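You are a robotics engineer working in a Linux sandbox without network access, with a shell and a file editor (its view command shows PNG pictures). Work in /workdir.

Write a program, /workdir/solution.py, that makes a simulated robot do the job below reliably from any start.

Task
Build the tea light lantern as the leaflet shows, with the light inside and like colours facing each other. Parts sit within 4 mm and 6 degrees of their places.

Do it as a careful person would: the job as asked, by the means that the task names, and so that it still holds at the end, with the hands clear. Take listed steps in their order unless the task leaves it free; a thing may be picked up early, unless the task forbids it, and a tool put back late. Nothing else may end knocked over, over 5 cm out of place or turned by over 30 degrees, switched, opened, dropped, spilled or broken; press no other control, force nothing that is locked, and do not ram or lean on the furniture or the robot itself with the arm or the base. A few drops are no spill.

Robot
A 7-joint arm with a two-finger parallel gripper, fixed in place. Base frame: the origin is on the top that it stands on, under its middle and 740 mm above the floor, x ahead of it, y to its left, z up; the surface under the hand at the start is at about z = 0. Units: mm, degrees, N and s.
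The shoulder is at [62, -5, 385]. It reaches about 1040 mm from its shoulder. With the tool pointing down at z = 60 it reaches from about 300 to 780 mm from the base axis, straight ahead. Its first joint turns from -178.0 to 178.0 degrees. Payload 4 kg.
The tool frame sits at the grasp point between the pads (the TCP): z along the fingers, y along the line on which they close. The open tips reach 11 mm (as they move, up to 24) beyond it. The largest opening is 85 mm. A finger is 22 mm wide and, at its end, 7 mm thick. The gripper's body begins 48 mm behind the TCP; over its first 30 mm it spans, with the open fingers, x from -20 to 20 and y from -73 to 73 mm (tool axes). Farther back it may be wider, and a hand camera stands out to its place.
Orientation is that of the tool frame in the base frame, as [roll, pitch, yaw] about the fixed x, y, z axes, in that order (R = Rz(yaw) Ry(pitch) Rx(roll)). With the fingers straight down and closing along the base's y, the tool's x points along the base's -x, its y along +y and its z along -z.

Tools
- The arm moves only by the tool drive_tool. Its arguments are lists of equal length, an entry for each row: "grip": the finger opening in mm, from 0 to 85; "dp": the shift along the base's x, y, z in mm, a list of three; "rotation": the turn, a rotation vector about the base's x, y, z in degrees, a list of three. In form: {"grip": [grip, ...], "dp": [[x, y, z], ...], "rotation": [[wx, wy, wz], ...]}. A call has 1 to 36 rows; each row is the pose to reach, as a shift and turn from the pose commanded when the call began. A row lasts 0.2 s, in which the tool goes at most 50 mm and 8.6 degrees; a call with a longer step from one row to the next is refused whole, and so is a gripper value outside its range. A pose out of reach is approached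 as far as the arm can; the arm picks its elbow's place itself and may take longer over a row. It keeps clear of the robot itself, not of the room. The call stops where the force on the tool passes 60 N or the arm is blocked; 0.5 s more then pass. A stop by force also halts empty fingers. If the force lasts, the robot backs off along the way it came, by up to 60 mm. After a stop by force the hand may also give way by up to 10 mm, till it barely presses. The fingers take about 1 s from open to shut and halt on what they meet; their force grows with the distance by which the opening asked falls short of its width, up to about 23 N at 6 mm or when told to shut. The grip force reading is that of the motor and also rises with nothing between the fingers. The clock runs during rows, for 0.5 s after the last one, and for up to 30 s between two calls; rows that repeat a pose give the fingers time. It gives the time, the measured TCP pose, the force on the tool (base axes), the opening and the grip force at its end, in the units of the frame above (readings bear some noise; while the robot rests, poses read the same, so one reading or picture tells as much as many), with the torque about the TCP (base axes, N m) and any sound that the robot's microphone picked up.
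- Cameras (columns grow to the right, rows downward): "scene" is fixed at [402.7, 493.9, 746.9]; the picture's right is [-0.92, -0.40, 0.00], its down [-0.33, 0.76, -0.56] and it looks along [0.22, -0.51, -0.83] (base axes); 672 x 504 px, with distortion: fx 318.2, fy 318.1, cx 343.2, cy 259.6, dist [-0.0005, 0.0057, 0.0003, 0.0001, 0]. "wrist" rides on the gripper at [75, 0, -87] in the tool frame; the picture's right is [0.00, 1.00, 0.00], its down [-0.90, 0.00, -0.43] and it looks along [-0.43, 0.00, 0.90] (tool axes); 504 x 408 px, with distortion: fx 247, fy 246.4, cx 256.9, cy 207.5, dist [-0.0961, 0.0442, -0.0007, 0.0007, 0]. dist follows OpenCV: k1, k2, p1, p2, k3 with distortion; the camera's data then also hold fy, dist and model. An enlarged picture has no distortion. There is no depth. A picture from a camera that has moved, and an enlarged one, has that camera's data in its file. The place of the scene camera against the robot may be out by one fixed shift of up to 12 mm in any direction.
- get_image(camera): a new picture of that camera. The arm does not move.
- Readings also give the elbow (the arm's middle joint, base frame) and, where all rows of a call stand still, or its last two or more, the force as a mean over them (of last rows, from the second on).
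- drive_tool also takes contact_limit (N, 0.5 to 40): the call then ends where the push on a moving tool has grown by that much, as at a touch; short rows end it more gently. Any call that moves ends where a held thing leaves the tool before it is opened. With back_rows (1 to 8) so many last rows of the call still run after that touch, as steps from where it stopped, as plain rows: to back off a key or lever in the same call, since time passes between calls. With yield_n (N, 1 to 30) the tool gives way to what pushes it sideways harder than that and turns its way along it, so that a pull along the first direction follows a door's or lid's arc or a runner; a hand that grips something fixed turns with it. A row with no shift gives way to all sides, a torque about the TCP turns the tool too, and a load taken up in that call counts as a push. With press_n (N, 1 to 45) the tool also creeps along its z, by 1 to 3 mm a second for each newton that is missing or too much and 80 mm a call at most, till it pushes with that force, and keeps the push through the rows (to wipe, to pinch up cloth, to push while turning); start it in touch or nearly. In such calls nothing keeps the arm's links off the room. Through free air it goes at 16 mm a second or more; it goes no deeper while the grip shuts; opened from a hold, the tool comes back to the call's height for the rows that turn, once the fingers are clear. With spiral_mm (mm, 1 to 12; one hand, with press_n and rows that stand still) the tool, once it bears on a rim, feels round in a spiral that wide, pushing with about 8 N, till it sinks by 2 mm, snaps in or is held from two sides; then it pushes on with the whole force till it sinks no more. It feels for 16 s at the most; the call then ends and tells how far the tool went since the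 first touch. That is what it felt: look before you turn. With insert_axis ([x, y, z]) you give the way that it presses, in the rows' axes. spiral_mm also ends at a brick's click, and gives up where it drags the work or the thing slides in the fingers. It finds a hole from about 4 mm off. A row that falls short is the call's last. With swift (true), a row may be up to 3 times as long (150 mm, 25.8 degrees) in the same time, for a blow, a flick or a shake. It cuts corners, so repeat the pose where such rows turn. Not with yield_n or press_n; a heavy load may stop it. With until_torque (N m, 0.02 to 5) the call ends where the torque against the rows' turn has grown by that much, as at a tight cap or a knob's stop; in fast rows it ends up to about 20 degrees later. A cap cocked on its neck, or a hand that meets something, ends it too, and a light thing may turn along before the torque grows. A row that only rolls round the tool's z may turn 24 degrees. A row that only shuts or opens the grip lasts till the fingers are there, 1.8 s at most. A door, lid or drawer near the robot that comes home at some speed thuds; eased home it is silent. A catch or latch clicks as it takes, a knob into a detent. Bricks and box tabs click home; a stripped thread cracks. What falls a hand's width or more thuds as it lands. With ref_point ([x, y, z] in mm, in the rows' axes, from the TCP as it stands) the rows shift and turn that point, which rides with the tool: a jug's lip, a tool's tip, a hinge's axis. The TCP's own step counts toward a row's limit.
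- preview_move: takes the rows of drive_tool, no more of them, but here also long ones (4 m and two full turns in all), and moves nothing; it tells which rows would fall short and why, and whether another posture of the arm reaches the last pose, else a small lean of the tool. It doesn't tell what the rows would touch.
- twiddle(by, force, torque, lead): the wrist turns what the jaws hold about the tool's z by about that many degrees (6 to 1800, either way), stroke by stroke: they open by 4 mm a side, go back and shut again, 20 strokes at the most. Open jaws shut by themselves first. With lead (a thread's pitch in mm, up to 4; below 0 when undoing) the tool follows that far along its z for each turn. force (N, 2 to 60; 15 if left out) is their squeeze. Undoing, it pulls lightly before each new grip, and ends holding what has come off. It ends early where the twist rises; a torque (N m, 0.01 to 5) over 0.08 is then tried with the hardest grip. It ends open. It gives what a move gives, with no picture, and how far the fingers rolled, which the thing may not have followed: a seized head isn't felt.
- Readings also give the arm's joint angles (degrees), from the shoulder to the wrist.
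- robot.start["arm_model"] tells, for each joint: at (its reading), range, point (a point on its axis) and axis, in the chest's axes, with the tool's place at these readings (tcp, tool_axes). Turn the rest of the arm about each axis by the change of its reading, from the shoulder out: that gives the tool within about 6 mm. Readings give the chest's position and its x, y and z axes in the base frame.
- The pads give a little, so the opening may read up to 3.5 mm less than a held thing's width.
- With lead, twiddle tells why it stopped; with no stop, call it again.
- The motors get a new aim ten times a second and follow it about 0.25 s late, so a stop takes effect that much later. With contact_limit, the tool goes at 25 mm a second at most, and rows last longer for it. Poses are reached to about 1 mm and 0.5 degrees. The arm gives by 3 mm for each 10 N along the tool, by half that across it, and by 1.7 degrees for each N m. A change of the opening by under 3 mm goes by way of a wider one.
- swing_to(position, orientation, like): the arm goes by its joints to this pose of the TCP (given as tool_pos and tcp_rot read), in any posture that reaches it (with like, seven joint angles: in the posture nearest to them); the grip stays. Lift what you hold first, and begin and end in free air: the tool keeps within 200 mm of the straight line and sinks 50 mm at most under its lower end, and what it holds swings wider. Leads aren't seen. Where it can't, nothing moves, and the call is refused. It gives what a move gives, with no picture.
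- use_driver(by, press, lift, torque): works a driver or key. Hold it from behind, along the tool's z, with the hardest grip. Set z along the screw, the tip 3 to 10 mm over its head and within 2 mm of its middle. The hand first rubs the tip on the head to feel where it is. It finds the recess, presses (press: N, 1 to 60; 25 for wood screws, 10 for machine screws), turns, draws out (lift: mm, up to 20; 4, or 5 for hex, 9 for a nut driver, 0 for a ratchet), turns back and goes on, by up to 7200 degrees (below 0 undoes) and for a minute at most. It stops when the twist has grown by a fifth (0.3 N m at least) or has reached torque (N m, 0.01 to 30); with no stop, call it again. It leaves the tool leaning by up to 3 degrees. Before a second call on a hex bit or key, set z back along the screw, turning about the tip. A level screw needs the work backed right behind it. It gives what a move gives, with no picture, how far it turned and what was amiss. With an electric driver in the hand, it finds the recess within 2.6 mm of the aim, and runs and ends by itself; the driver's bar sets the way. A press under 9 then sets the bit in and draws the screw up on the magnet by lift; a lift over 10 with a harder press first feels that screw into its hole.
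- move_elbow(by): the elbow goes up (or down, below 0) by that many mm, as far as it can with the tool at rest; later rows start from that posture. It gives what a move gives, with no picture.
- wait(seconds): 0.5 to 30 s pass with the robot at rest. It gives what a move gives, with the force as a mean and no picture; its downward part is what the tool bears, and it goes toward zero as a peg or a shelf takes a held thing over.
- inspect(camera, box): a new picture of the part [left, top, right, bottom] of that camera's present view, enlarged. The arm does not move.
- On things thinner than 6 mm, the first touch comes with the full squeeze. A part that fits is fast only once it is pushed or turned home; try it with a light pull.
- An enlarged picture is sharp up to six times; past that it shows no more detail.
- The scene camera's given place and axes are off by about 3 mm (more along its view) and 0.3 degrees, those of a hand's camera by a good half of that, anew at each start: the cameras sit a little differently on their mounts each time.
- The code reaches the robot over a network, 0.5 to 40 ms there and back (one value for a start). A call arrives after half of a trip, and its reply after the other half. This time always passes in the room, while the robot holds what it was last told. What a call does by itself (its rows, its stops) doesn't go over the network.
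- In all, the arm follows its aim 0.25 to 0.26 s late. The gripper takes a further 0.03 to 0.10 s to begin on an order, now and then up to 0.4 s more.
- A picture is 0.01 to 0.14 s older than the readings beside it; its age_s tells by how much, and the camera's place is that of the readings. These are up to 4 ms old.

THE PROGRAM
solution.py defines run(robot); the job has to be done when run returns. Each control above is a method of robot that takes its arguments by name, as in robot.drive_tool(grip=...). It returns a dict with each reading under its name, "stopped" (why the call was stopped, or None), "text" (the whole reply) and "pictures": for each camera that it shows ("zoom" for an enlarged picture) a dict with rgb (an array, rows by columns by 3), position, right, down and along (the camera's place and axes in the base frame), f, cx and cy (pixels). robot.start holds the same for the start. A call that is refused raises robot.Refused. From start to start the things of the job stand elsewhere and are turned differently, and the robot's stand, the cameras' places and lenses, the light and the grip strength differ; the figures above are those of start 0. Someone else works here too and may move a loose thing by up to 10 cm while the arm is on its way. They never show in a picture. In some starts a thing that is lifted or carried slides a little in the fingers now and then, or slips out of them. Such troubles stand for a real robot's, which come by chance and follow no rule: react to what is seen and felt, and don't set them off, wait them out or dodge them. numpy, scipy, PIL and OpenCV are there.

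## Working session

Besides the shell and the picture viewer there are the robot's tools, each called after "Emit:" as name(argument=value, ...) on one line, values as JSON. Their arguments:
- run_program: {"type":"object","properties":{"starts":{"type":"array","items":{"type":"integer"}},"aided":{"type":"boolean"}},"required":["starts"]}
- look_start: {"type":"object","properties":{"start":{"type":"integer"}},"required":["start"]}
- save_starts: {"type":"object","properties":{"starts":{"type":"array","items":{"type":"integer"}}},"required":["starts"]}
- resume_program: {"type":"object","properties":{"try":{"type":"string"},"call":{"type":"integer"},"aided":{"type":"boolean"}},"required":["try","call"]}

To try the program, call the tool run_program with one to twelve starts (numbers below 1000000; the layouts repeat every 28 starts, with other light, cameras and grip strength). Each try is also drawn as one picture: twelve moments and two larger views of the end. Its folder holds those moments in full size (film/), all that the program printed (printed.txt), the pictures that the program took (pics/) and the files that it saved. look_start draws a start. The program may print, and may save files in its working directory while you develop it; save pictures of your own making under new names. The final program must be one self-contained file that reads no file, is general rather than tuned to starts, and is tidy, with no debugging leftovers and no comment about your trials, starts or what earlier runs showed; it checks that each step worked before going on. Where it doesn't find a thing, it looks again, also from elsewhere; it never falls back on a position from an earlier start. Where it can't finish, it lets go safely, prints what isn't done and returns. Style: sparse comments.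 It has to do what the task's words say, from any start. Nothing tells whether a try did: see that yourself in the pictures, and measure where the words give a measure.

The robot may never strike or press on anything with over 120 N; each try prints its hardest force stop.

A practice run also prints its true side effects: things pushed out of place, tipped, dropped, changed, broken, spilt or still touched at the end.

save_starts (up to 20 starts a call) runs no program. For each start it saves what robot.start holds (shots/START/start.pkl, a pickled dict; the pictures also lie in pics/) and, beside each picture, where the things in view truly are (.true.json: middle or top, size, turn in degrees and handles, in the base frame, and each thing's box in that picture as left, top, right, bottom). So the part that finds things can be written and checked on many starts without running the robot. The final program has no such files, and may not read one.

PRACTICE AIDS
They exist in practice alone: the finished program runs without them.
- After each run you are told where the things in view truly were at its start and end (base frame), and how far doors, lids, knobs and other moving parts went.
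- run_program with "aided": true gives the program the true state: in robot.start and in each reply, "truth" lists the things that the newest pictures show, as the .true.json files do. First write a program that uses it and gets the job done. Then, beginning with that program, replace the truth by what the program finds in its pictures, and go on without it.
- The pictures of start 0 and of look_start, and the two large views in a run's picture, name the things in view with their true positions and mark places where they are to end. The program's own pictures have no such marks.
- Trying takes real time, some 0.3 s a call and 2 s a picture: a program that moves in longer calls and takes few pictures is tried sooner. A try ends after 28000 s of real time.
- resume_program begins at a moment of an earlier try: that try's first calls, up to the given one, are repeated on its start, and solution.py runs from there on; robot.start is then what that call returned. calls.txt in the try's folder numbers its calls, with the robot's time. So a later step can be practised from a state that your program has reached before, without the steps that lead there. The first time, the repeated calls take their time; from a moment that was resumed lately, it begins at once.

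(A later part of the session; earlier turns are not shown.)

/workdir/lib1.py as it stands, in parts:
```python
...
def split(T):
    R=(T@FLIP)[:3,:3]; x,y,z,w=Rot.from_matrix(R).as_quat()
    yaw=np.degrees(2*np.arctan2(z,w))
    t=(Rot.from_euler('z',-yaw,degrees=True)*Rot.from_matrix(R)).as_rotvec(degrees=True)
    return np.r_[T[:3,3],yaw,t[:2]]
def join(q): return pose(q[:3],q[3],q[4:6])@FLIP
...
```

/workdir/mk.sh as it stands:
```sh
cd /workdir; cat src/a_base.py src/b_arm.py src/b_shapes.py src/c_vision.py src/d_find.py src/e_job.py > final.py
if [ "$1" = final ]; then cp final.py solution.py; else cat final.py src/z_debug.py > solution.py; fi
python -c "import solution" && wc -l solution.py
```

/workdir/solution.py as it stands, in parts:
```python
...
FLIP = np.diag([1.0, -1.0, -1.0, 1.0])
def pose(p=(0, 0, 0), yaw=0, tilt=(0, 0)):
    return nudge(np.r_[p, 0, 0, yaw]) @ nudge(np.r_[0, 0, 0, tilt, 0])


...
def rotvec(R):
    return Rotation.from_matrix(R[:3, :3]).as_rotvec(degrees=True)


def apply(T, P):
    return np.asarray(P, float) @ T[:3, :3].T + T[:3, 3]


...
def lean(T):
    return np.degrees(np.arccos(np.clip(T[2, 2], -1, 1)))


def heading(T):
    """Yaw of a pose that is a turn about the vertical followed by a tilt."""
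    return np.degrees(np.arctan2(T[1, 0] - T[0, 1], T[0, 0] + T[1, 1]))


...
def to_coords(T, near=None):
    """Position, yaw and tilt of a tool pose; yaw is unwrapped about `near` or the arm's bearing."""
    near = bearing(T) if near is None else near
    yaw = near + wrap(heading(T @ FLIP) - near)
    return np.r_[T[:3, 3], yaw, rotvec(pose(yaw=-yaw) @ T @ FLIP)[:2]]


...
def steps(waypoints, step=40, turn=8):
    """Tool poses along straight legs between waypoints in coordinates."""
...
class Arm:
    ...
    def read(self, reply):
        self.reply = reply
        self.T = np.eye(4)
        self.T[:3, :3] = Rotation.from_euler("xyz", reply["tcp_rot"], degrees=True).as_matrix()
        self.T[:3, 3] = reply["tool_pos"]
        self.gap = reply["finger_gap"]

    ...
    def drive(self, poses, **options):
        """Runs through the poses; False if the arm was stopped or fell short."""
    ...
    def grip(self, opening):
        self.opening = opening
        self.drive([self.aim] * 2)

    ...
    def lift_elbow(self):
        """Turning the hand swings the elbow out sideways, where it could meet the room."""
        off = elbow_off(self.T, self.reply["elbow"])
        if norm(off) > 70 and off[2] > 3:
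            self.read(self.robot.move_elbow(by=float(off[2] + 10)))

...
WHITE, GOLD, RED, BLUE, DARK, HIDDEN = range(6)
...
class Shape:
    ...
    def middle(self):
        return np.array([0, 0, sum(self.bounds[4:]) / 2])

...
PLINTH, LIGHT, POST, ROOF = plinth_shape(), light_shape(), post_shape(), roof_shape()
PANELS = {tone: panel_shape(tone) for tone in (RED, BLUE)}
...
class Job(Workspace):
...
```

```bash
cd /workdir; cat > src/z_debug.py <<'EOF'


import pickle, sys, time as _time
np.set_printoptions(precision=2, suppress=True, linewidth=220)
REC = []; LAST = {}
_print = print; _LOG = []
def print(*a): _LOG.append(' '.join(map(str, a)))
def _things(o):
    t = o.get('truth')
    return t['things'] if isinstance(t, dict) else t
class _Spy:
    def __init__(s, r): s._r = r; s.start = r.start; s.Refused = r.Refused
    def __getattr__(s, n):
        f = getattr(s._r, n)
        def g(**k):
            o = f(**k)
            if n in ('inspect', 'get_image'): LAST['truth'] = _things(o)
            if 'time' in o: LAST['time'] = o['time']
            LAST['calls'] = LAST.get('calls', 0) + 1
            return o
        return g
_drive = Arm.drive
def _d(s, poses, **k):
    r = _drive(s, poses, **k); o = s.reply
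    print('    %.1f' % o['time'], sys._getframe(1).f_code.co_name, s.aim[:3, 3], 'err', s.T[:3, 3] - s.aim[:3, 3], 'F', o.get('mean force', o['contact_force']), 'g', o['finger_gap'], k.get('contact_limit', ''), np.round(o['joint angles']).astype(int), 'el', np.round(o['elbow']).astype(int), ('STOP ' + o['stopped'][:60]) if o['stopped'] else '' if r else 'SHORT', [l for l in o['text'].split('\n') if l[:5] in ('heard', 'out o')] or '')
    return r
Arm.drive = _d
_NAMES = {id(PLINTH): 'plinth', id(LIGHT): 'tea light', id(POST): 'post', id(ROOF): 'roof', id(PANELS[RED]): 'red', id(PANELS[BLUE]): 'blue'}
def _note(tag, views, shape, guess, T, q, **more):
    name = _NAMES[id(shape)]
    mid = (0, 0, 23 if name == 'plinth' else sum(shape.bounds[4:]) / 2); c = apply(T, mid)
    L = [t for t in LAST.get('truth') or [] if name in t['name']]
    t = min(L, key=lambda t: norm(t['centre'] - c)) if L else None
    print('  @%d' % len(REC), LAST.get('time'), name, tag, 'q %.2f' % q, c, 'K', apply(inv(JOB.kit), c).round(), 'yaw %.1f tilt %.1f' % (heading(T), lean(T)), 'moved', c - apply(guess, mid), *(('ERR', c - t['centre'], t['yaw'], t['tilt']) if t else ()))
    REC.append(dict(tag=name + ' ' + tag, pics=[v.lens for v in views], screens=[v.screens for v in views], mount=JOB.mount, name=name, guess=guess, T=T, q=q, truth=t, kit=JOB.kit, **more))
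_locate = locate
def locate(views, shape, guess, sigma, pivot=None, others=(), tries=5):
    T, q = _locate(views, shape, guess, sigma, pivot, others, tries)
    _note(sys._getframe(1).f_code.co_name + '<' + sys._getframe(2).f_code.co_name, views, shape, guess, T, q, sigma=sigma, pivot=pivot, others=others)
    return T, q
_skin = match_skin
def match_skin(views, shape, spot, half, lookalikes):
    T, q = _skin(views, shape, spot, half, lookalikes)
    _note('skin%d' % half, views, shape, pose(spot), T, q, spot=spot, half=half, lookalikes=lookalikes)
    return T, q
_variant = best_variant
def best_variant(views, shape, guess, variants, sigma, others):
    T, q = _variant(views, shape, guess, variants, sigma, others)
    _note('variant', views, shape, guess, T, q, sigma=sigma, others=others)
    return T, q
def _wrap(name):
    f = getattr(Job, name)
    def g(s, *a, **k):
        if name != 'plan': print('#', name, *[x.name for x in a if isinstance(x, Part)], LAST.get('time'), 'call', LAST.get('calls'))
        r = f(s, *a, **k)
        if isinstance(r, (bool, np.bool_)) and not r: print('# FALSE', name + '/' + (s.held.name if s.held else ''))
        if name == 'plan' and r.grasp and sys._getframe(1).f_code.co_name == 'approach':
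            p = a[0]; X = inv(s.kit) @ r.goal
            print('# PLAN %.0f' % r.cost, 'std' if r.grasp in p.kind.grasps else 'w%d%s' % (r.grasp.width, 's' * r.grasp.shallow), r.grasp.T[:3, 3].round(), 'lean %.0f>%.0f' % (lean(p.T @ r.grasp.T @ FLIP), lean(r.goal @ r.grasp.T @ FLIP)), 'goal', apply(X, p.shape.middle()).round(), X[:3, 2].round(1), 'entry', r.entry)
            REC.append(dict(tag='plan', pics=[], kit=s.kit, plinth=s.plinth, parts=[(q.name, q.T, q.slot, q.seat, q is p) for q in s.parts]))
        if name == 'calibrate': print('# kit', s.kit[:3, 3], heading(s.kit), s.mount)
        return r
    setattr(Job, name, g)
for _n in 'find_kit confirm_kit calibrate read_panels search plan descend take carry lower put_back seated fit review leave'.split(): _wrap(_n)
_go = Job.go
def _g(s, T):
    r = _go(s, T)
    if not r: print('# FALSE go')
    return r
Job.go = _g
_init = Job.__init__
def _i(s, robot):
    global JOB
    JOB = s; _init(s, robot)
Job.__init__ = _i
_run = run
def run(robot):
    try: _run(_Spy(robot))
    finally:
        for r in REC: r['pics'] = [dict(p, rgb=cv2.imencode('.png', p['rgb'])[1]) for p in r['pics']]
        pickle.dump(REC, open('rec.pkl', 'wb')); open('log.txt', 'w').write('\n'.join(_LOG) + '\n')
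        _print(*[l for l in _LOG if l[:3] in ('The', 'Sto', '!!!')], 'FALSE:', *[l[8:] for l in _LOG if l[:7] == '# FALSE'])
EOF
cat > src/exp2.py <<'EOF'

ODDS = dict(post=0, red=0, blue=0, tea=0, roof=0)
#ODDS
DICE = np.random.default_rng(int(_time.time() * 1000) % 100000)
_carry = Job.carry
def carry(s, goal, entry):
    arm, part = s.arm, s.held
    if not hasattr(part, 'tried') and DICE.random() < ODDS[part.name.split()[0]] and LAST.get('drops', 0) < MOST:
        LAST['drops'] = LAST.get('drops', 0) + 1
        def travel(route):
            del arm.travel
            poses = steps(route); k = int(DICE.uniform(0.15, 0.95) * len(poses))
            arm.lift_elbow()
            if k > 6: arm.drive(poses[:k - 5]); arm.lift_elbow(); poses = poses[k - 5:]; k = 5
            rows = poses[:k + 2]; b = arm.aim
            arm.read(arm.robot.drive_tool(grip=[float(arm.opening)] * k + [s.grasp.width + 5.0] * (len(rows) - k), dp=[(T[:3, 3] - b[:3, 3]).tolist() for T in rows], rotation=[rotvec(T[:3, :3] @ b[:3, :3].T).tolist() for T in rows]))
            arm.aim = rows[-1].copy(); arm.yaw = to_coords(arm.aim, arm.yaw)[3]
            shut = arm.opening; arm.grip(s.grasp.width + 5.0); arm.grip(shut)
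            print('!!! dropped', part.name, 'at', apply(inv(s.kit), poses[min(k, len(poses) - 1)][:3, 3]).round(), LAST['time'])
            return False
        arm.travel = travel
    part.tried = True
    return _carry(s, goal, entry)
Job.carry = carry
EOF
cat > mkx.sh <<'EOF'
cd /workdir; sh mk.sh; sed "s/^#ODDS/ODDS.update($1); MOST = $2/" src/exp2.py >> solution.py; python -c "import solution"
EOF
sh mkx.sh "post=0.3,red=0.5,blue=0.5" 2; tail -25 solution.py | head -5
```

```text
1493 solution.py
        _print(*[l for l in _LOG if l[:3] in ('The', 'Sto', '!!!')], 'FALSE:', *[l[8:] for l in _LOG if l[:7] == '# FALSE'])

ODDS = dict(post=0, red=0, blue=0, tea=0, roof=0)
ODDS.update(post=0.3,red=0.5,blue=0.5); MOST = 2
DICE = np.random.default_rng(int(_time.time() * 1000) % 100000)
```

Emit:
run_program(starts=[1,2,5,14], aided=true)

```text
start 1: the program ran to its end; ended at 747 s after 516 calls; force stops 0; side effects: none; picture: runs/015_start1/film.png
truly, at the start (base frame, mm): battery tea light middle [764.0, 170.0, 27.0], turned -100.0 degrees; grooved lantern post middle [675.0, 215.0, 70.0], turned 0.0 degrees; grooved lantern post middle [728.0, 215.0, 70.0], turned 0.0 degrees; grooved lantern post middle [781.0, 215.0, 70.0], turned 0.0 degrees; grooved lantern post middle [834.0, 215.0, 70.0], turned 0.0 degrees; red window panel middle [425.0, 220.0, 58.0], turned -90.0 degrees; blue window panel middle [375.0, 220.0, 58.0], turned -90.0 degrees; red window panel middle [325.0, 220.0, 58.0], turned -90.0 degrees; blue window panel middle [275.0, 220.0, 58.0], turned -90.0 degrees; stepped lantern roof middle [365.0, 85.0, 33.0], turned -180.0 degrees; lantern leaflet middle [625.0, -112.0, 133.0], turned 178.0 degrees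; marble lantern plinth middle [550.0, 185.0, 23.0], turned -180.0 degrees; black project board middle [550.0, 160.0, 15.0], turned -180.0 degrees
truly, at the end (base frame, mm): grooved lantern post middle [509.0, 227.0, 74.0], turned -90.0 degrees; grooved lantern post middle [592.0, 227.0, 74.0], turned 180.0 degrees; grooved lantern post middle [509.0, 143.0, 74.0], turned 0.0 degrees; grooved lantern post middle [593.0, 143.0, 74.0], turned 91.0 degrees; red window panel middle [550.0, 226.0, 82.0], turned -180.0 degrees; stepped lantern roof middle [551.0, 185.0, 149.0], turned 180.0 degrees; marble lantern plinth middle [551.0, 185.0, 23.0], turned -180.0 degrees; black project board middle [550.0, 160.0, 15.0], turned -180.0 degrees; lantern leaflet middle [625.0, -112.0, 133.0], turned 178.0 degrees
!!! dropped post at [ 97.  31. 183.] 107.9 !!! dropped post at [243.  17. 153.] 327.4 The lantern is built. FALSE: go carry/post put_back/ seated/ go carry/post put_back/ take/post put_back/ seated/ seated/

start 2: the program ran to its end; ended at 489 s after 349 calls; force stops 0; side effects: none; picture: runs/015_start2/film.png
truly, at the start (base frame, mm): battery tea light middle [551.0, 286.0, 27.0], turned 102.0 degrees; grooved lantern post middle [625.0, 215.0, 70.0], turned 0.0 degrees; grooved lantern post middle [678.0, 215.0, 70.0], turned 0.0 degrees; grooved lantern post middle [731.0, 215.0, 70.0], turned 0.0 degrees; grooved lantern post middle [784.0, 215.0, 70.0], turned 0.0 degrees; red window panel middle [375.0, 220.0, 58.0], turned -90.0 degrees; blue window panel middle [325.0, 220.0, 58.0], turned -90.0 degrees; red window panel middle [275.0, 220.0, 58.0], turned -90.0 degrees; blue window panel middle [225.0, 220.0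, 58.0], turned -90.0 degrees; stepped lantern roof middle [252.0, 68.0, 33.0], turned -168.0 degrees; lantern leaflet middle [500.0, -110.0, 133.0], turned 180.0 degrees; marble lantern plinth middle [500.0, 185.0, 23.0], turned -180.0 degrees; black project board middle [500.0, 160.0, 15.0], turned -180.0 degrees
truly, at the end (base frame, mm): grooved lantern post middle [458.0, 227.0, 74.0], turned -90.0 degrees; grooved lantern post middle [542.0, 227.0, 74.0], turned 178.0 degrees; grooved lantern post middle [458.0, 143.0, 74.0], turned 0.0 degrees; grooved lantern post middle [542.0, 143.0, 74.0], turned 90.0 degrees; blue window panel middle [542.0, 185.0, 82.0], turned -90.0 degrees; red window panel middle [500.0, 228.0, 82.0], turned -180.0 degrees; blue window panel middle [457.0, 185.0, 82.0], turned -90.0 degrees; stepped lantern roof middle [499.0, 186.0, 149.0], turned -180.0 degrees; marble lantern plinth middle [500.0, 185.0, 23.0], turned -180.0 degrees; black project board middle [500.0, 160.0, 15.0], turned 180.0 degrees; lantern leaflet middle [500.0, -110.0, 133.0], turned 180.0 degrees
!!! dropped post at [-42. -41. 233.] 99.7 !!! dropped post at [ 53.  41. 159.] 252.3 The lantern is built. FALSE: go carry/post put_back/

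start 5: the program ran to its end; ended at 795 s after 621 calls; force stops 0; side effects: none; picture: runs/015_start5/film.png
truly, at the start (base frame, mm): battery tea light middle [172.0, -704.0, 27.0], turned -4.0 degrees; grooved lantern post middle [265.0, -625.0, 70.0], turned -90.0 degrees; grooved lantern post middle [265.0, -678.0, 70.0], turned -90.0 degrees; grooved lantern post middle [265.0, -731.0, 70.0], turned -90.0 degrees; grooved lantern post middle [265.0, -784.0, 70.0], turned -90.0 degrees; red window panel middle [270.0, -375.0, 58.0], turned 180.0 degrees; blue window panel middle [270.0, -325.0, 58.0], turned 180.0 degrees; red window panel middle [270.0, -275.0, 58.0], turned 180.0 degrees; blue window panel middle [270.0, -225.0, 58.0], turned 180.0 degrees; stepped lantern roof middle [142.0, -264.0, 33.0], turned -94.0 degrees; black project board middle [210.0, -500.0, 15.0], turned 90.0 degrees; marble lantern plinth middle [235.0, -500.0, 23.0], turned 90.0 degrees
truly, at the end (base frame, mm): grooved lantern post middle [277.0, -457.0, 74.0], turned 180.0 degrees; grooved lantern post middle [277.0, -542.0, 74.0], turned 90.0 degrees; grooved lantern post middle [193.0, -542.0, 74.0], turned 0.0 degrees; red window panel middle [276.0, -499.0, 82.0], turned 90.0 degrees; stepped lantern roof middle [235.0, -499.0, 149.0], turned -90.0 degrees; marble lantern plinth middle [235.0, -499.0, 23.0], turned 90.0 degrees; black project board middle [210.0, -500.0, 15.0], turned 90.0 degrees; lantern leaflet middle [-53.0, -479.0, 133.0], turned 93.0 degrees
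!!! dropped post at [ 82. -30. 156.] 210.5 !!! dropped red panel at [-169.   16.  226.] 371.7 The lantern is built. FALSE: go carry/post put_back/ seated/ go carry/red panel put_back/ lower/red panel carry/red panel go carry/red panel

start 14: the program ran to its end; ended at 742 s after 529 calls; force stops 0; side effects: none; picture: runs/015_start14/film.png
truly, at the start (base frame, mm): battery tea light middle [547.0, 359.0, 27.0], turned 19.0 degrees; grooved lantern post middle [375.0, 235.0, 70.0], turned -180.0 degrees; grooved lantern post middle [322.0, 235.0, 70.0], turned -180.0 degrees; grooved lantern post middle [269.0, 235.0, 70.0], turned -180.0 degrees; grooved lantern post middle [216.0, 235.0, 70.0], turned -180.0 degrees; red window panel middle [625.0, 230.0, 58.0], turned 90.0 degrees; blue window panel middle [675.0, 230.0, 58.0], turned 90.0 degrees; red window panel middle [725.0, 230.0, 58.0], turned 90.0 degrees; blue window panel middle [775.0, 230.0, 58.0], turned 90.0 degrees; stepped lantern roof middle [747.0, 363.0, 33.0], turned -87.0 degrees; lantern leaflet middle [498.0, 550.0, 133.0], turned -2.0 degrees; marble lantern plinth middle [500.0, 265.0, 23.0], turned 0.0 degrees; black project board middle [500.0, 290.0, 15.0], turned 0.0 degrees
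truly, at the end (base frame, mm): grooved lantern post middle [541.0, 222.0, 74.0], turned 90.0 degrees; grooved lantern post middle [457.0, 223.0, 74.0], turned 0.0 degrees; red window panel middle [499.0, 223.0, 82.0], turned 1.0 degrees; stepped lantern roof middle [500.0, 265.0, 149.0], turned -90.0 degrees; marble lantern plinth middle [500.0, 265.0, 23.0], turned 0.0 degrees; black project board middle [500.0, 290.0, 15.0], turned 0.0 degrees; lantern leaflet middle [498.0, 550.0, 133.0], turned -2.0 degrees
!!! dropped post at [-42. -42. 212.] 107.1 !!! dropped post at [210.  34. 153.] 357.2 The lantern is built. FALSE: go carry/post put_back/ seated/ go carry/post put_back/ seated/ take/blue panel descend/
```

```bash
cd /workdir; cat > lg.sh <<'EOF'
# lg.sh run from to : log without the drive lines, between robot times
awk -v a=$2 -v b=$3 -v all=$4 '{ if ($0 ~ /^    [0-9]/) {t=$1+0; if (t>=a && t<=b && (all || $0 ~ /STOP|SHORT|heard/)) print substr($0,1,260)} else if (t>=a && t<=b) print substr($0,1,230) }' runs/$1/log.txt
EOF
sh lg.sh 015_start1 105 520 | grep -v plinth
```

```text
!!! dropped post at [ 97.  31. 183.] 107.9
# FALSE go
# FALSE carry/post
# put_back 107.9 call 70
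# FALSE put_back/
# search post 110.5 call 72
  @16 120.0 post skin200 q 0.09 [643.85 157.96  13.04] K [ 94. -27.  13.] yaw 17.5 tilt 87.0 moved [ 12.82 -46.43 -28.55] ERR [  0.85 -19.04  -3.96] -1.0 90
  @17 131.7 post skin72 q 0.19 [642.94 178.77  15.74] K [93. -6. 15.] yaw -17.6 tilt 88.3 moved [ -0.91  20.81 -38.8 ] ERR [-0.06  1.77 -1.26] -1.0 90
  @18 131.7 post variant q 0.94 [642.86 177.02  17.25] K [93. -8. 17.] yaw -0.8 tilt 89.9 moved [-0.09 -1.75  1.52] ERR [-0.14  0.02  0.25] -1.0 90
# PLAN 200 w18 [ 0. 24. 49.] lean 45>45 goal [125.  30.  70.] [0. 0. 1.] entry 17
  @20 139.8 post see<approach q 0.98 [642.69 176.74  17.89] K [93. -8. 18.] yaw -0.9 tilt 89.7 moved [-0.17 -0.28  0.63] ERR [-0.31 -0.26  0.89] -1.0 90
# descend post 139.8 call 86
  @21 144.9 post see<descend q 0.96 [642.61 177.15  17.4 ] K [92. -8. 17.] yaw -0.7 tilt 89.9 moved [-0.08  0.41 -0.48] ERR [-0.39  0.15  0.4 ] -1.0 90
# take post 146.3 call 90
  @22 150.1 post gauge<take q 0.92 [642.2  176.76  62.15] K [92. -8. 62.] yaw -0.8 tilt 90.0 moved [-0.36  0.32  0.14] ERR [-0.8   0.76  0.15] -1.0 90
# carry 150.1 call 93
  @23 163.3 post gauge<carry q 0.86 [675.81 215.33 115.46] K [126.  30. 115.] yaw 180.0 tilt 0.3 moved [-0.13  0.28  0.73] ERR [-0.19  0.33  0.46] 180.0 0
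# lower 163.3 call 99
  @24 169.9 post gauge<lower q 0.82 [674.9  215.23  69.95] K [125.  30.  70.] yaw -179.7 tilt 0.1 moved [-0.2  -0.   -0.01] ERR [-0.1   0.23 -0.05] -180.0 0
# seated post 173.4 call 106
  @26 183.1 post skin72 q 0.11 [674.99 215.41  70.04] K [125.  30.  70.] yaw -1.7 tilt 1.1 moved [  0.1    0.17 -41.41] ERR [-0.01  0.41  0.04] -180.0 0
  @27 183.1 post variant q 0.92 [674.96 215.18  69.64] K [125.  30.  69.] yaw -179.6 tilt 0.1 moved [-0.03 -0.22 -0.4 ] ERR [-0.04  0.18 -0.36] -180.0 0
# FALSE seated/
# PLAN 2 std [ 0.  0. 79.] lean 0>0 goal [-42.  42.  74.] [-0. -0.  1.] entry 17
  @29 193.7 post see<approach q 1.00 [674.87 214.91  69.71] K [125.  30.  69.] yaw -179.7 tilt 0.1 moved [-0.09 -0.27  0.07] ERR [-0.13 -0.09 -0.29] -180.0 0
# descend post 193.7 call 116
  @30 202.5 post see<descend q 0.99 [674.65 214.89  69.36] K [125.  30.  69.] yaw -179.7 tilt 0.4 moved [-0.22 -0.03 -0.35] ERR [-0.35 -0.11 -0.64] -180.0 0
# take post 204.6 call 125
  @31 208.6 post gauge<take q 0.99 [674.02 213.83 114.16] K [124.  29. 114.] yaw -179.7 tilt 0.6 moved [-0.63 -0.03  0.3 ] ERR [-0.98 -0.17  0.16] -180.0 0
# carry 208.6 call 128
  @32 212.4 post gauge<carry q 0.94 [509.28 230.08 120.04] K [-41.  45. 120.] yaw -89.9 tilt 1.2 moved [-0.21  1.69  0.09] ERR [0.28 1.08 0.04] -90.0 0
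# lower 212.4 call 130
    218.2 follow [507.19 225.58 127.8 ] err [ 1.01 -0.38  0.  ] F [0.0, 0.0, -0.1] g 17.8 4 [ 16  47 -18  94  22  42  45] el [361  82 672] STOP stopped in row 6: the force on the tool changed by as much a 
  @33 218.2 post gauge<lower q 0.94 [508.33 225.    90.64] K [-42.  40.  90.] yaw -89.9 tilt 1.2 moved [-0.01 -0.64 -0.09] ERR [ 0.33 -0.    0.64] -90.0 1
    219.7 follow [507.19 225.58 127.8 ] err [ 1.21 -0.18  0.  ] F [-0.8, 0.1, 0.0] g 17.8 7 [ 16  47 -18  94  22  42  45] el [361  82 672] STOP stopped in row 3: the force on the tool changed by as much a 
  @34 219.7 post gauge<lower q 0.98 [508.65 225.27  90.75] K [-41.  40.  91.] yaw -90.0 tilt 1.3 moved [0.12 0.08 0.11] ERR [-0.35  0.27  0.75] -90.0 1
  @35 221.0 post gauge<lower q 0.92 [508.34 226.1   95.21] K [-42.  41.  95.] yaw -89.9 tilt 0.1 moved [-0.01  0.83  0.06] ERR [0.34 1.1  0.21] -90.0 1
    229.8 follow [507.1  226.21 124.8 ] err [1.   0.59 0.  ] F [0.2, 0.5, 0.4] g 17.8 4 [ 16  48 -18  94  22  42  45] el [361  80 670] STOP stopped in row 8: the force on the tool changed by as much a 
  @36 229.8 post gauge<lower q 0.93 [508.07 227.47  87.74] K [-42.  43.  87.] yaw -89.7 tilt 0.9 moved [-0.2  -0.09 -0.07] ERR [ 0.07  1.47 -0.26] -90.0 1
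  @37 232.5 post gauge<lower q 0.93 [508.52 226.33  73.64] K [-42.  41.  73.] yaw -89.7 tilt 0.6 moved [ 0.35 -0.81 -0.  ] ERR [ 0.52  0.33 -0.36] -90.0 0
# seated post 235.6 call 152
  @39 235.6 post see<seated q 1.00 [508.8  225.93  73.31] K [-41.  41.  73.] yaw -89.6 tilt 0.1 moved [ 0.1  -0.54 -0.43] ERR [-0.2  -0.07 -0.69] -90.0 0
# review 235.6 call 154
# seated tea light 237.7 call 155
  @41 237.7 tea light see<seated q 0.91 [550.5  185.17  50.23] K [ 0.  0. 50.] yaw -179.9 tilt 1.9 moved [-0.16  0.85 -1.  ] ERR [ 0.5   0.17 -0.77] 80.0 0
# seated post 239.7 call 158
  @43 239.7 post see<seated q 0.91 [508.43 225.91  73.74] K [-42.  41.  73.] yaw -89.4 tilt 0.2 moved [-0.13 -0.34 -0.  ] ERR [-0.57 -0.09 -0.26] -90.0 0
# fit post 239.7 call 160
# PLAN 12 std [ 0.  0. 79.] lean 15>15 goal [-41. -43.  73.] [-0. -0.  1.] entry 17
  @45 244.4 post see<approach q 0.96 [780.71 214.71  69.81] K [231.  29.  70.] yaw 0.1 tilt 0.2 moved [-0.37 -0.58  0.06] ERR [-0.29 -0.29 -0.19] 0.0 0
# descend post 244.4 call 162
  @46 252.4 post see<descend q 0.94 [780.68 214.6   69.6 ] K [231.  29.  69.] yaw 0.1 tilt 0.2 moved [-0.03 -0.12 -0.21] ERR [-0.32 -0.4  -0.4 ] 0.0 0
# take post 253.7 call 169
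  @47 257.5 post gauge<take q 0.88 [780.4  213.99 114.91] K [230.  29. 115.] yaw 0.3 tilt 0.3 moved [ 0.02 -0.21 -0.19] ERR [-0.6  -0.01 -0.09] 0.0 0
# carry 257.5 call 172
  @48 261.8 post gauge<carry q 0.89 [508.31 144.81 116.55] K [-42. -40. 116.] yaw 0.3 tilt 0.5 moved [-0.02  0.05 -0.77] ERR [-0.69 -0.19  0.55] 0.0 1
# lower 261.8 call 174
  @49 269.3 post gauge<lower q 0.94 [509.12 141.94  73.71] K [-41. -43.  73.] yaw 0.4 tilt 0.3 moved [ 0.08  0.06 -0.04] ERR [ 0.12 -0.06 -0.29] 0.0 1
# seated post 272.5 call 182
  @51 272.5 post see<seated q 0.95 [508.85 141.98  73.49] K [-41. -43.  73.] yaw 0.1 tilt 0.2 moved [-0.05 -0.37 -0.27] ERR [-0.15 -0.02 -0.51] 0.0 0
# fit post 272.5 call 184
# PLAN 9 std [ 0.  0. 79.] lean 5>5 goal [43. 42. 74.] [-0. -0.  1.] entry 17
  @53 276.6 post see<approach q 0.99 [728.03 215.04  69.43] K [178.  30.  69.] yaw 0.1 tilt 0.2 moved [-0.05 -0.16 -0.32] ERR [ 0.03  0.04 -0.57] 0.0 0
# descend post 276.6 call 186
  @54 283.0 post see<descend q 0.95 [727.88 215.29  69.54] K [178.  30.  69.] yaw 0.0 tilt 0.2 moved [-0.15  0.25  0.1 ] ERR [-0.12  0.29 -0.46] 0.0 0
# take post 284.2 call 191
  @55 288.3 post gauge<take q 0.95 [726.99 214.85 114.92] K [177.  30. 115.] yaw 0.2 tilt 0.3 moved [-0.18  0.36 -0.02] ERR [-0.01  0.85 -0.08] 0.0 0
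# carry 288.3 call 194
  @56 294.1 post gauge<carry q 0.94 [592.94 227.16 118.34] K [ 43.  42. 118.] yaw 179.8 tilt 0.4 moved [-0.07 -0.19  0.02] ERR [-0.06 -0.84 -0.66] 180.0 0
# lower 294.1 call 196
  @57 305.4 post gauge<lower q 0.90 [592.73 226.38  73.48] K [43. 41. 73.] yaw -179.8 tilt 0.5 moved [-0.21  0.38 -0.06] ERR [-0.27 -0.62 -0.52] -180.0 0
# seated post 308.8 call 208
  @59 308.8 post see<seated q 1.00 [592.78 226.23  73.64] K [43. 41. 73.] yaw -179.6 tilt 0.1 moved [ 0.02 -0.18 -0.14] ERR [ 0.78 -0.77 -0.36] -180.0 0
# fit post 308.8 call 210
# PLAN 20 std [ 0.  0. 79.] lean 25>25 goal [ 43. -43.  74.] [-0. -0.  1.] entry 17
  @61 312.9 post see<approach q 0.89 [833.96 214.71  70.15] K [284.  29.  70.] yaw 0.3 tilt 0.0 moved [-0.12 -0.66  0.4 ] ERR [-0.04 -0.29  0.15] 0.0 0
# descend post 312.9 call 212
  @62 318.1 post see<descend q 0.85 [833.76 214.67  69.7 ] K [284.  29.  69.] yaw 0.1 tilt 0.1 moved [-0.2  -0.05 -0.46] ERR [-0.24 -0.33 -0.3 ] 0.0 0
# take post 319.5 call 216
  @63 323.6 post gauge<take q 0.83 [834.04 213.83 114.62] K [284.  28. 114.] yaw 0.2 tilt 0.2 moved [ 0.58 -0.33  0.22] ERR [ 0.04 -0.17  0.62] 0.0 0
# carry 323.6 call 219
!!! dropped post at [243.  17. 153.] 327.4
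# FALSE go
# FALSE carry/post
# put_back 327.4 call 222
# FALSE put_back/
# search post 330.1 call 224
  @64 340.5 post skin200 q 0.20 [760.42 176.36  11.62] K [210.  -9.  11.] yaw 125.4 tilt 90.3 moved [ 25.96 -27.9  -29.97] ERR [ 1.42 -0.64 -5.38] -83.0 90
  @65 351.8 post skin72 q 0.14 [743.46 173.76  14.03] K [193. -11.  14.] yaw 110.6 tilt 91.4 moved [-16.95  -2.6  -39.09] ERR [-15.54  -3.24  -2.97] -83.0 90
  @66 351.8 post variant q 0.90 [759.18 176.75  17.62] K [209.  -9.  17.] yaw -83.0 tilt 90.2 moved [15.72  2.99  3.59] ERR [ 0.18 -0.25  0.62] -83.0 90
# PLAN 254 w18 [ 0. 23. 88.] lean 0>0 goal [240. -90.  17.] [-0.9  0.4  0. ] entry 0
  @68 370.2 post see<approach q 0.99 [758.94 176.54  17.43] K [209.  -9.  17.] yaw -82.9 tilt 90.4 moved [-0.24 -0.21 -0.19] ERR [-0.06 -0.46  0.43] -83.0 90
# descend post 370.2 call 239
  @69 377.2 post see<descend q 1.00 [758.57 176.42  17.59] K [208.  -9.  17.] yaw -83.1 tilt 90.5 moved [-0.38 -0.12  0.15] ERR [-0.43 -0.58  0.59] -83.0 90
# take post 378.5 call 245
# FALSE take/post
# put_back 382.4 call 247
# FALSE put_back/
# search post 385.0 call 249
  @70 395.2 post skin200 q 0.17 [751.37 175.65  14.04] K [201. -10.  14.] yaw 87.4 tilt 93.1 moved [ 38.97  -6.9  -27.55] ERR [ 2.37 -0.35 -2.96] -83.0 90
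  @71 405.6 post skin72 q 0.12 [747.75 175.24  15.98] K [198. -10.  16.] yaw -9.4 tilt 87.4 moved [ -3.62  -0.41 -39.55] ERR [-1.25 -0.76 -1.02] -83.0 90
  @72 405.6 post variant q 0.97 [749.04 176.1   17.46] K [199.  -9.  17.] yaw -82.5 tilt 90.1 moved [1.29 0.86 1.47] ERR [0.04 0.1  0.46] -83.0 90
# PLAN 254 w18 [ 0. 23. 88.] lean 0>0 goal [240. -90.  17.] [-0.9  0.4  0. ] entry 0
  @74 426.7 post see<approach q 1.00 [748.75 175.79  17.24] K [199.  -9.  17.] yaw -82.5 tilt 90.4 moved [-0.29 -0.32 -0.22] ERR [-0.25 -0.21  0.24] -83.0 90
# descend post 426.7 call 263
  @75 432.0 post see<descend q 0.99 [748.5  175.78  17.52] K [198.  -9.  17.] yaw -82.4 tilt 90.4 moved [-0.25 -0.01  0.28] ERR [-0.5  -0.22  0.52] -83.0 90
# take post 432.0 call 266
  @76 436.2 post gauge<take q 0.99 [749.38 175.81  63.19] K [199.  -9.  63.] yaw -82.6 tilt 90.4 moved [ 0.02 -0.42  0.47] ERR [-0.62 -0.19  0.19] -83.0 90
# carry 436.2 call 269
  @77 438.2 post gauge<carry q 0.96 [790.82  95.45  45.54] K [241. -90.  45.] yaw -112.3 tilt 90.1 moved [ 0.22 -0.21 -0.35] ERR [-0.18 -0.55  0.54] -112.0 89
# lower 438.2 call 271
  @78 441.8 post gauge<lower q 0.97 [791.23  95.47  17.65] K [241. -90.  17.] yaw -112.6 tilt 90.9 moved [0.11 0.16 0.58] ERR [ 0.23 -0.53  0.65] -113.0 90
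# seated post 444.8 call 276
  @80 454.5 post skin72 q 0.17 [790.91  94.32  17.48] K [241. -91.  17.] yaw 99.2 tilt 86.7 moved [ -0.32  -1.15 -41.67] ERR [-0.09 -1.68  0.48] -113.0 90
  @81 454.5 post variant q 0.93 [791.66  95.7   17.33] K [241. -90.  17.] yaw -112.3 tilt 90.1 moved [ 0.74  1.38 -0.15] ERR [ 0.66 -0.3   0.33] -113.0 90
# FALSE seated/
# PLAN 143 w18 [ 0. 20. 63.] lean 30>60 goal [125.  30.  70.] [0. 0. 1.] entry 17
  @83 467.6 post see<approach q 1.00 [791.46  95.47  17.3 ] K [241. -90.  17.] yaw -112.3 tilt 90.5 moved [-0.2  -0.23 -0.04] ERR [ 0.46 -0.53  0.3 ] -113.0 90
# descend post 467.6 call 287
  @84 474.7 post see<descend q 0.94 [791.3   95.57  17.38] K [241. -90.  17.] yaw -112.4 tilt 90.5 moved [-0.16  0.1   0.08] ERR [ 0.3  -0.43  0.38] -113.0 90
# take post 475.9 call 293
  @85 479.8 post gauge<take q 0.92 [791.23  94.97  62.27] K [241. -90.  62.] yaw -112.2 tilt 90.6 moved [ 0.05 -0.06 -0.11] ERR [ 0.23 -0.03  0.27] -113.0 90
# carry 479.8 call 296
  @86 484.6 post gauge<carry q 0.98 [674.89 217.57 114.67] K [125.  32. 114.] yaw -179.8 tilt 0.5 moved [-0.35  0.94  0.7 ] ERR [-0.11  0.57  0.67] -180.0 1
# lower 484.6 call 298
  @87 493.9 post gauge<lower q 1.00 [675.42 214.88  69.93] K [125.  30.  70.] yaw -179.7 tilt 0.9 moved [ 0.15 -0.09 -0.32] ERR [-0.58  0.88 -0.07] -180.0 1
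# seated post 496.9 call 308
  @89 507.7 post skin72 q 0.11 [675.43 215.2   68.32] K [125.  30.  68.] yaw -3.7 tilt 1.6 moved [  0.01   0.32 -43.11] ERR [ 0.43  0.2  -1.68] 180.0 0
  @90 507.7 post variant q 0.92 [675.65 214.52  69.77] K [126.  29.  70.] yaw 179.8 tilt 0.1 moved [ 0.22 -0.69  1.45] ERR [ 0.65 -0.48 -0.23] 180.0 0
# FALSE seated/
# PLAN 2 std [ 0.  0. 79.] lean 0>0 goal [ 43. -42.  74.] [-0. -0.  1.] entry 17
  @92 515.5 post see<approach q 1.00 [675.67 214.42  70.09] K [126.  29.  70.] yaw -180.0 tilt 0.1 moved [ 0.03 -0.1   0.32] ERR [ 0.67 -0.58  0.09] 180.0 0
# descend post 515.5 call 318
```

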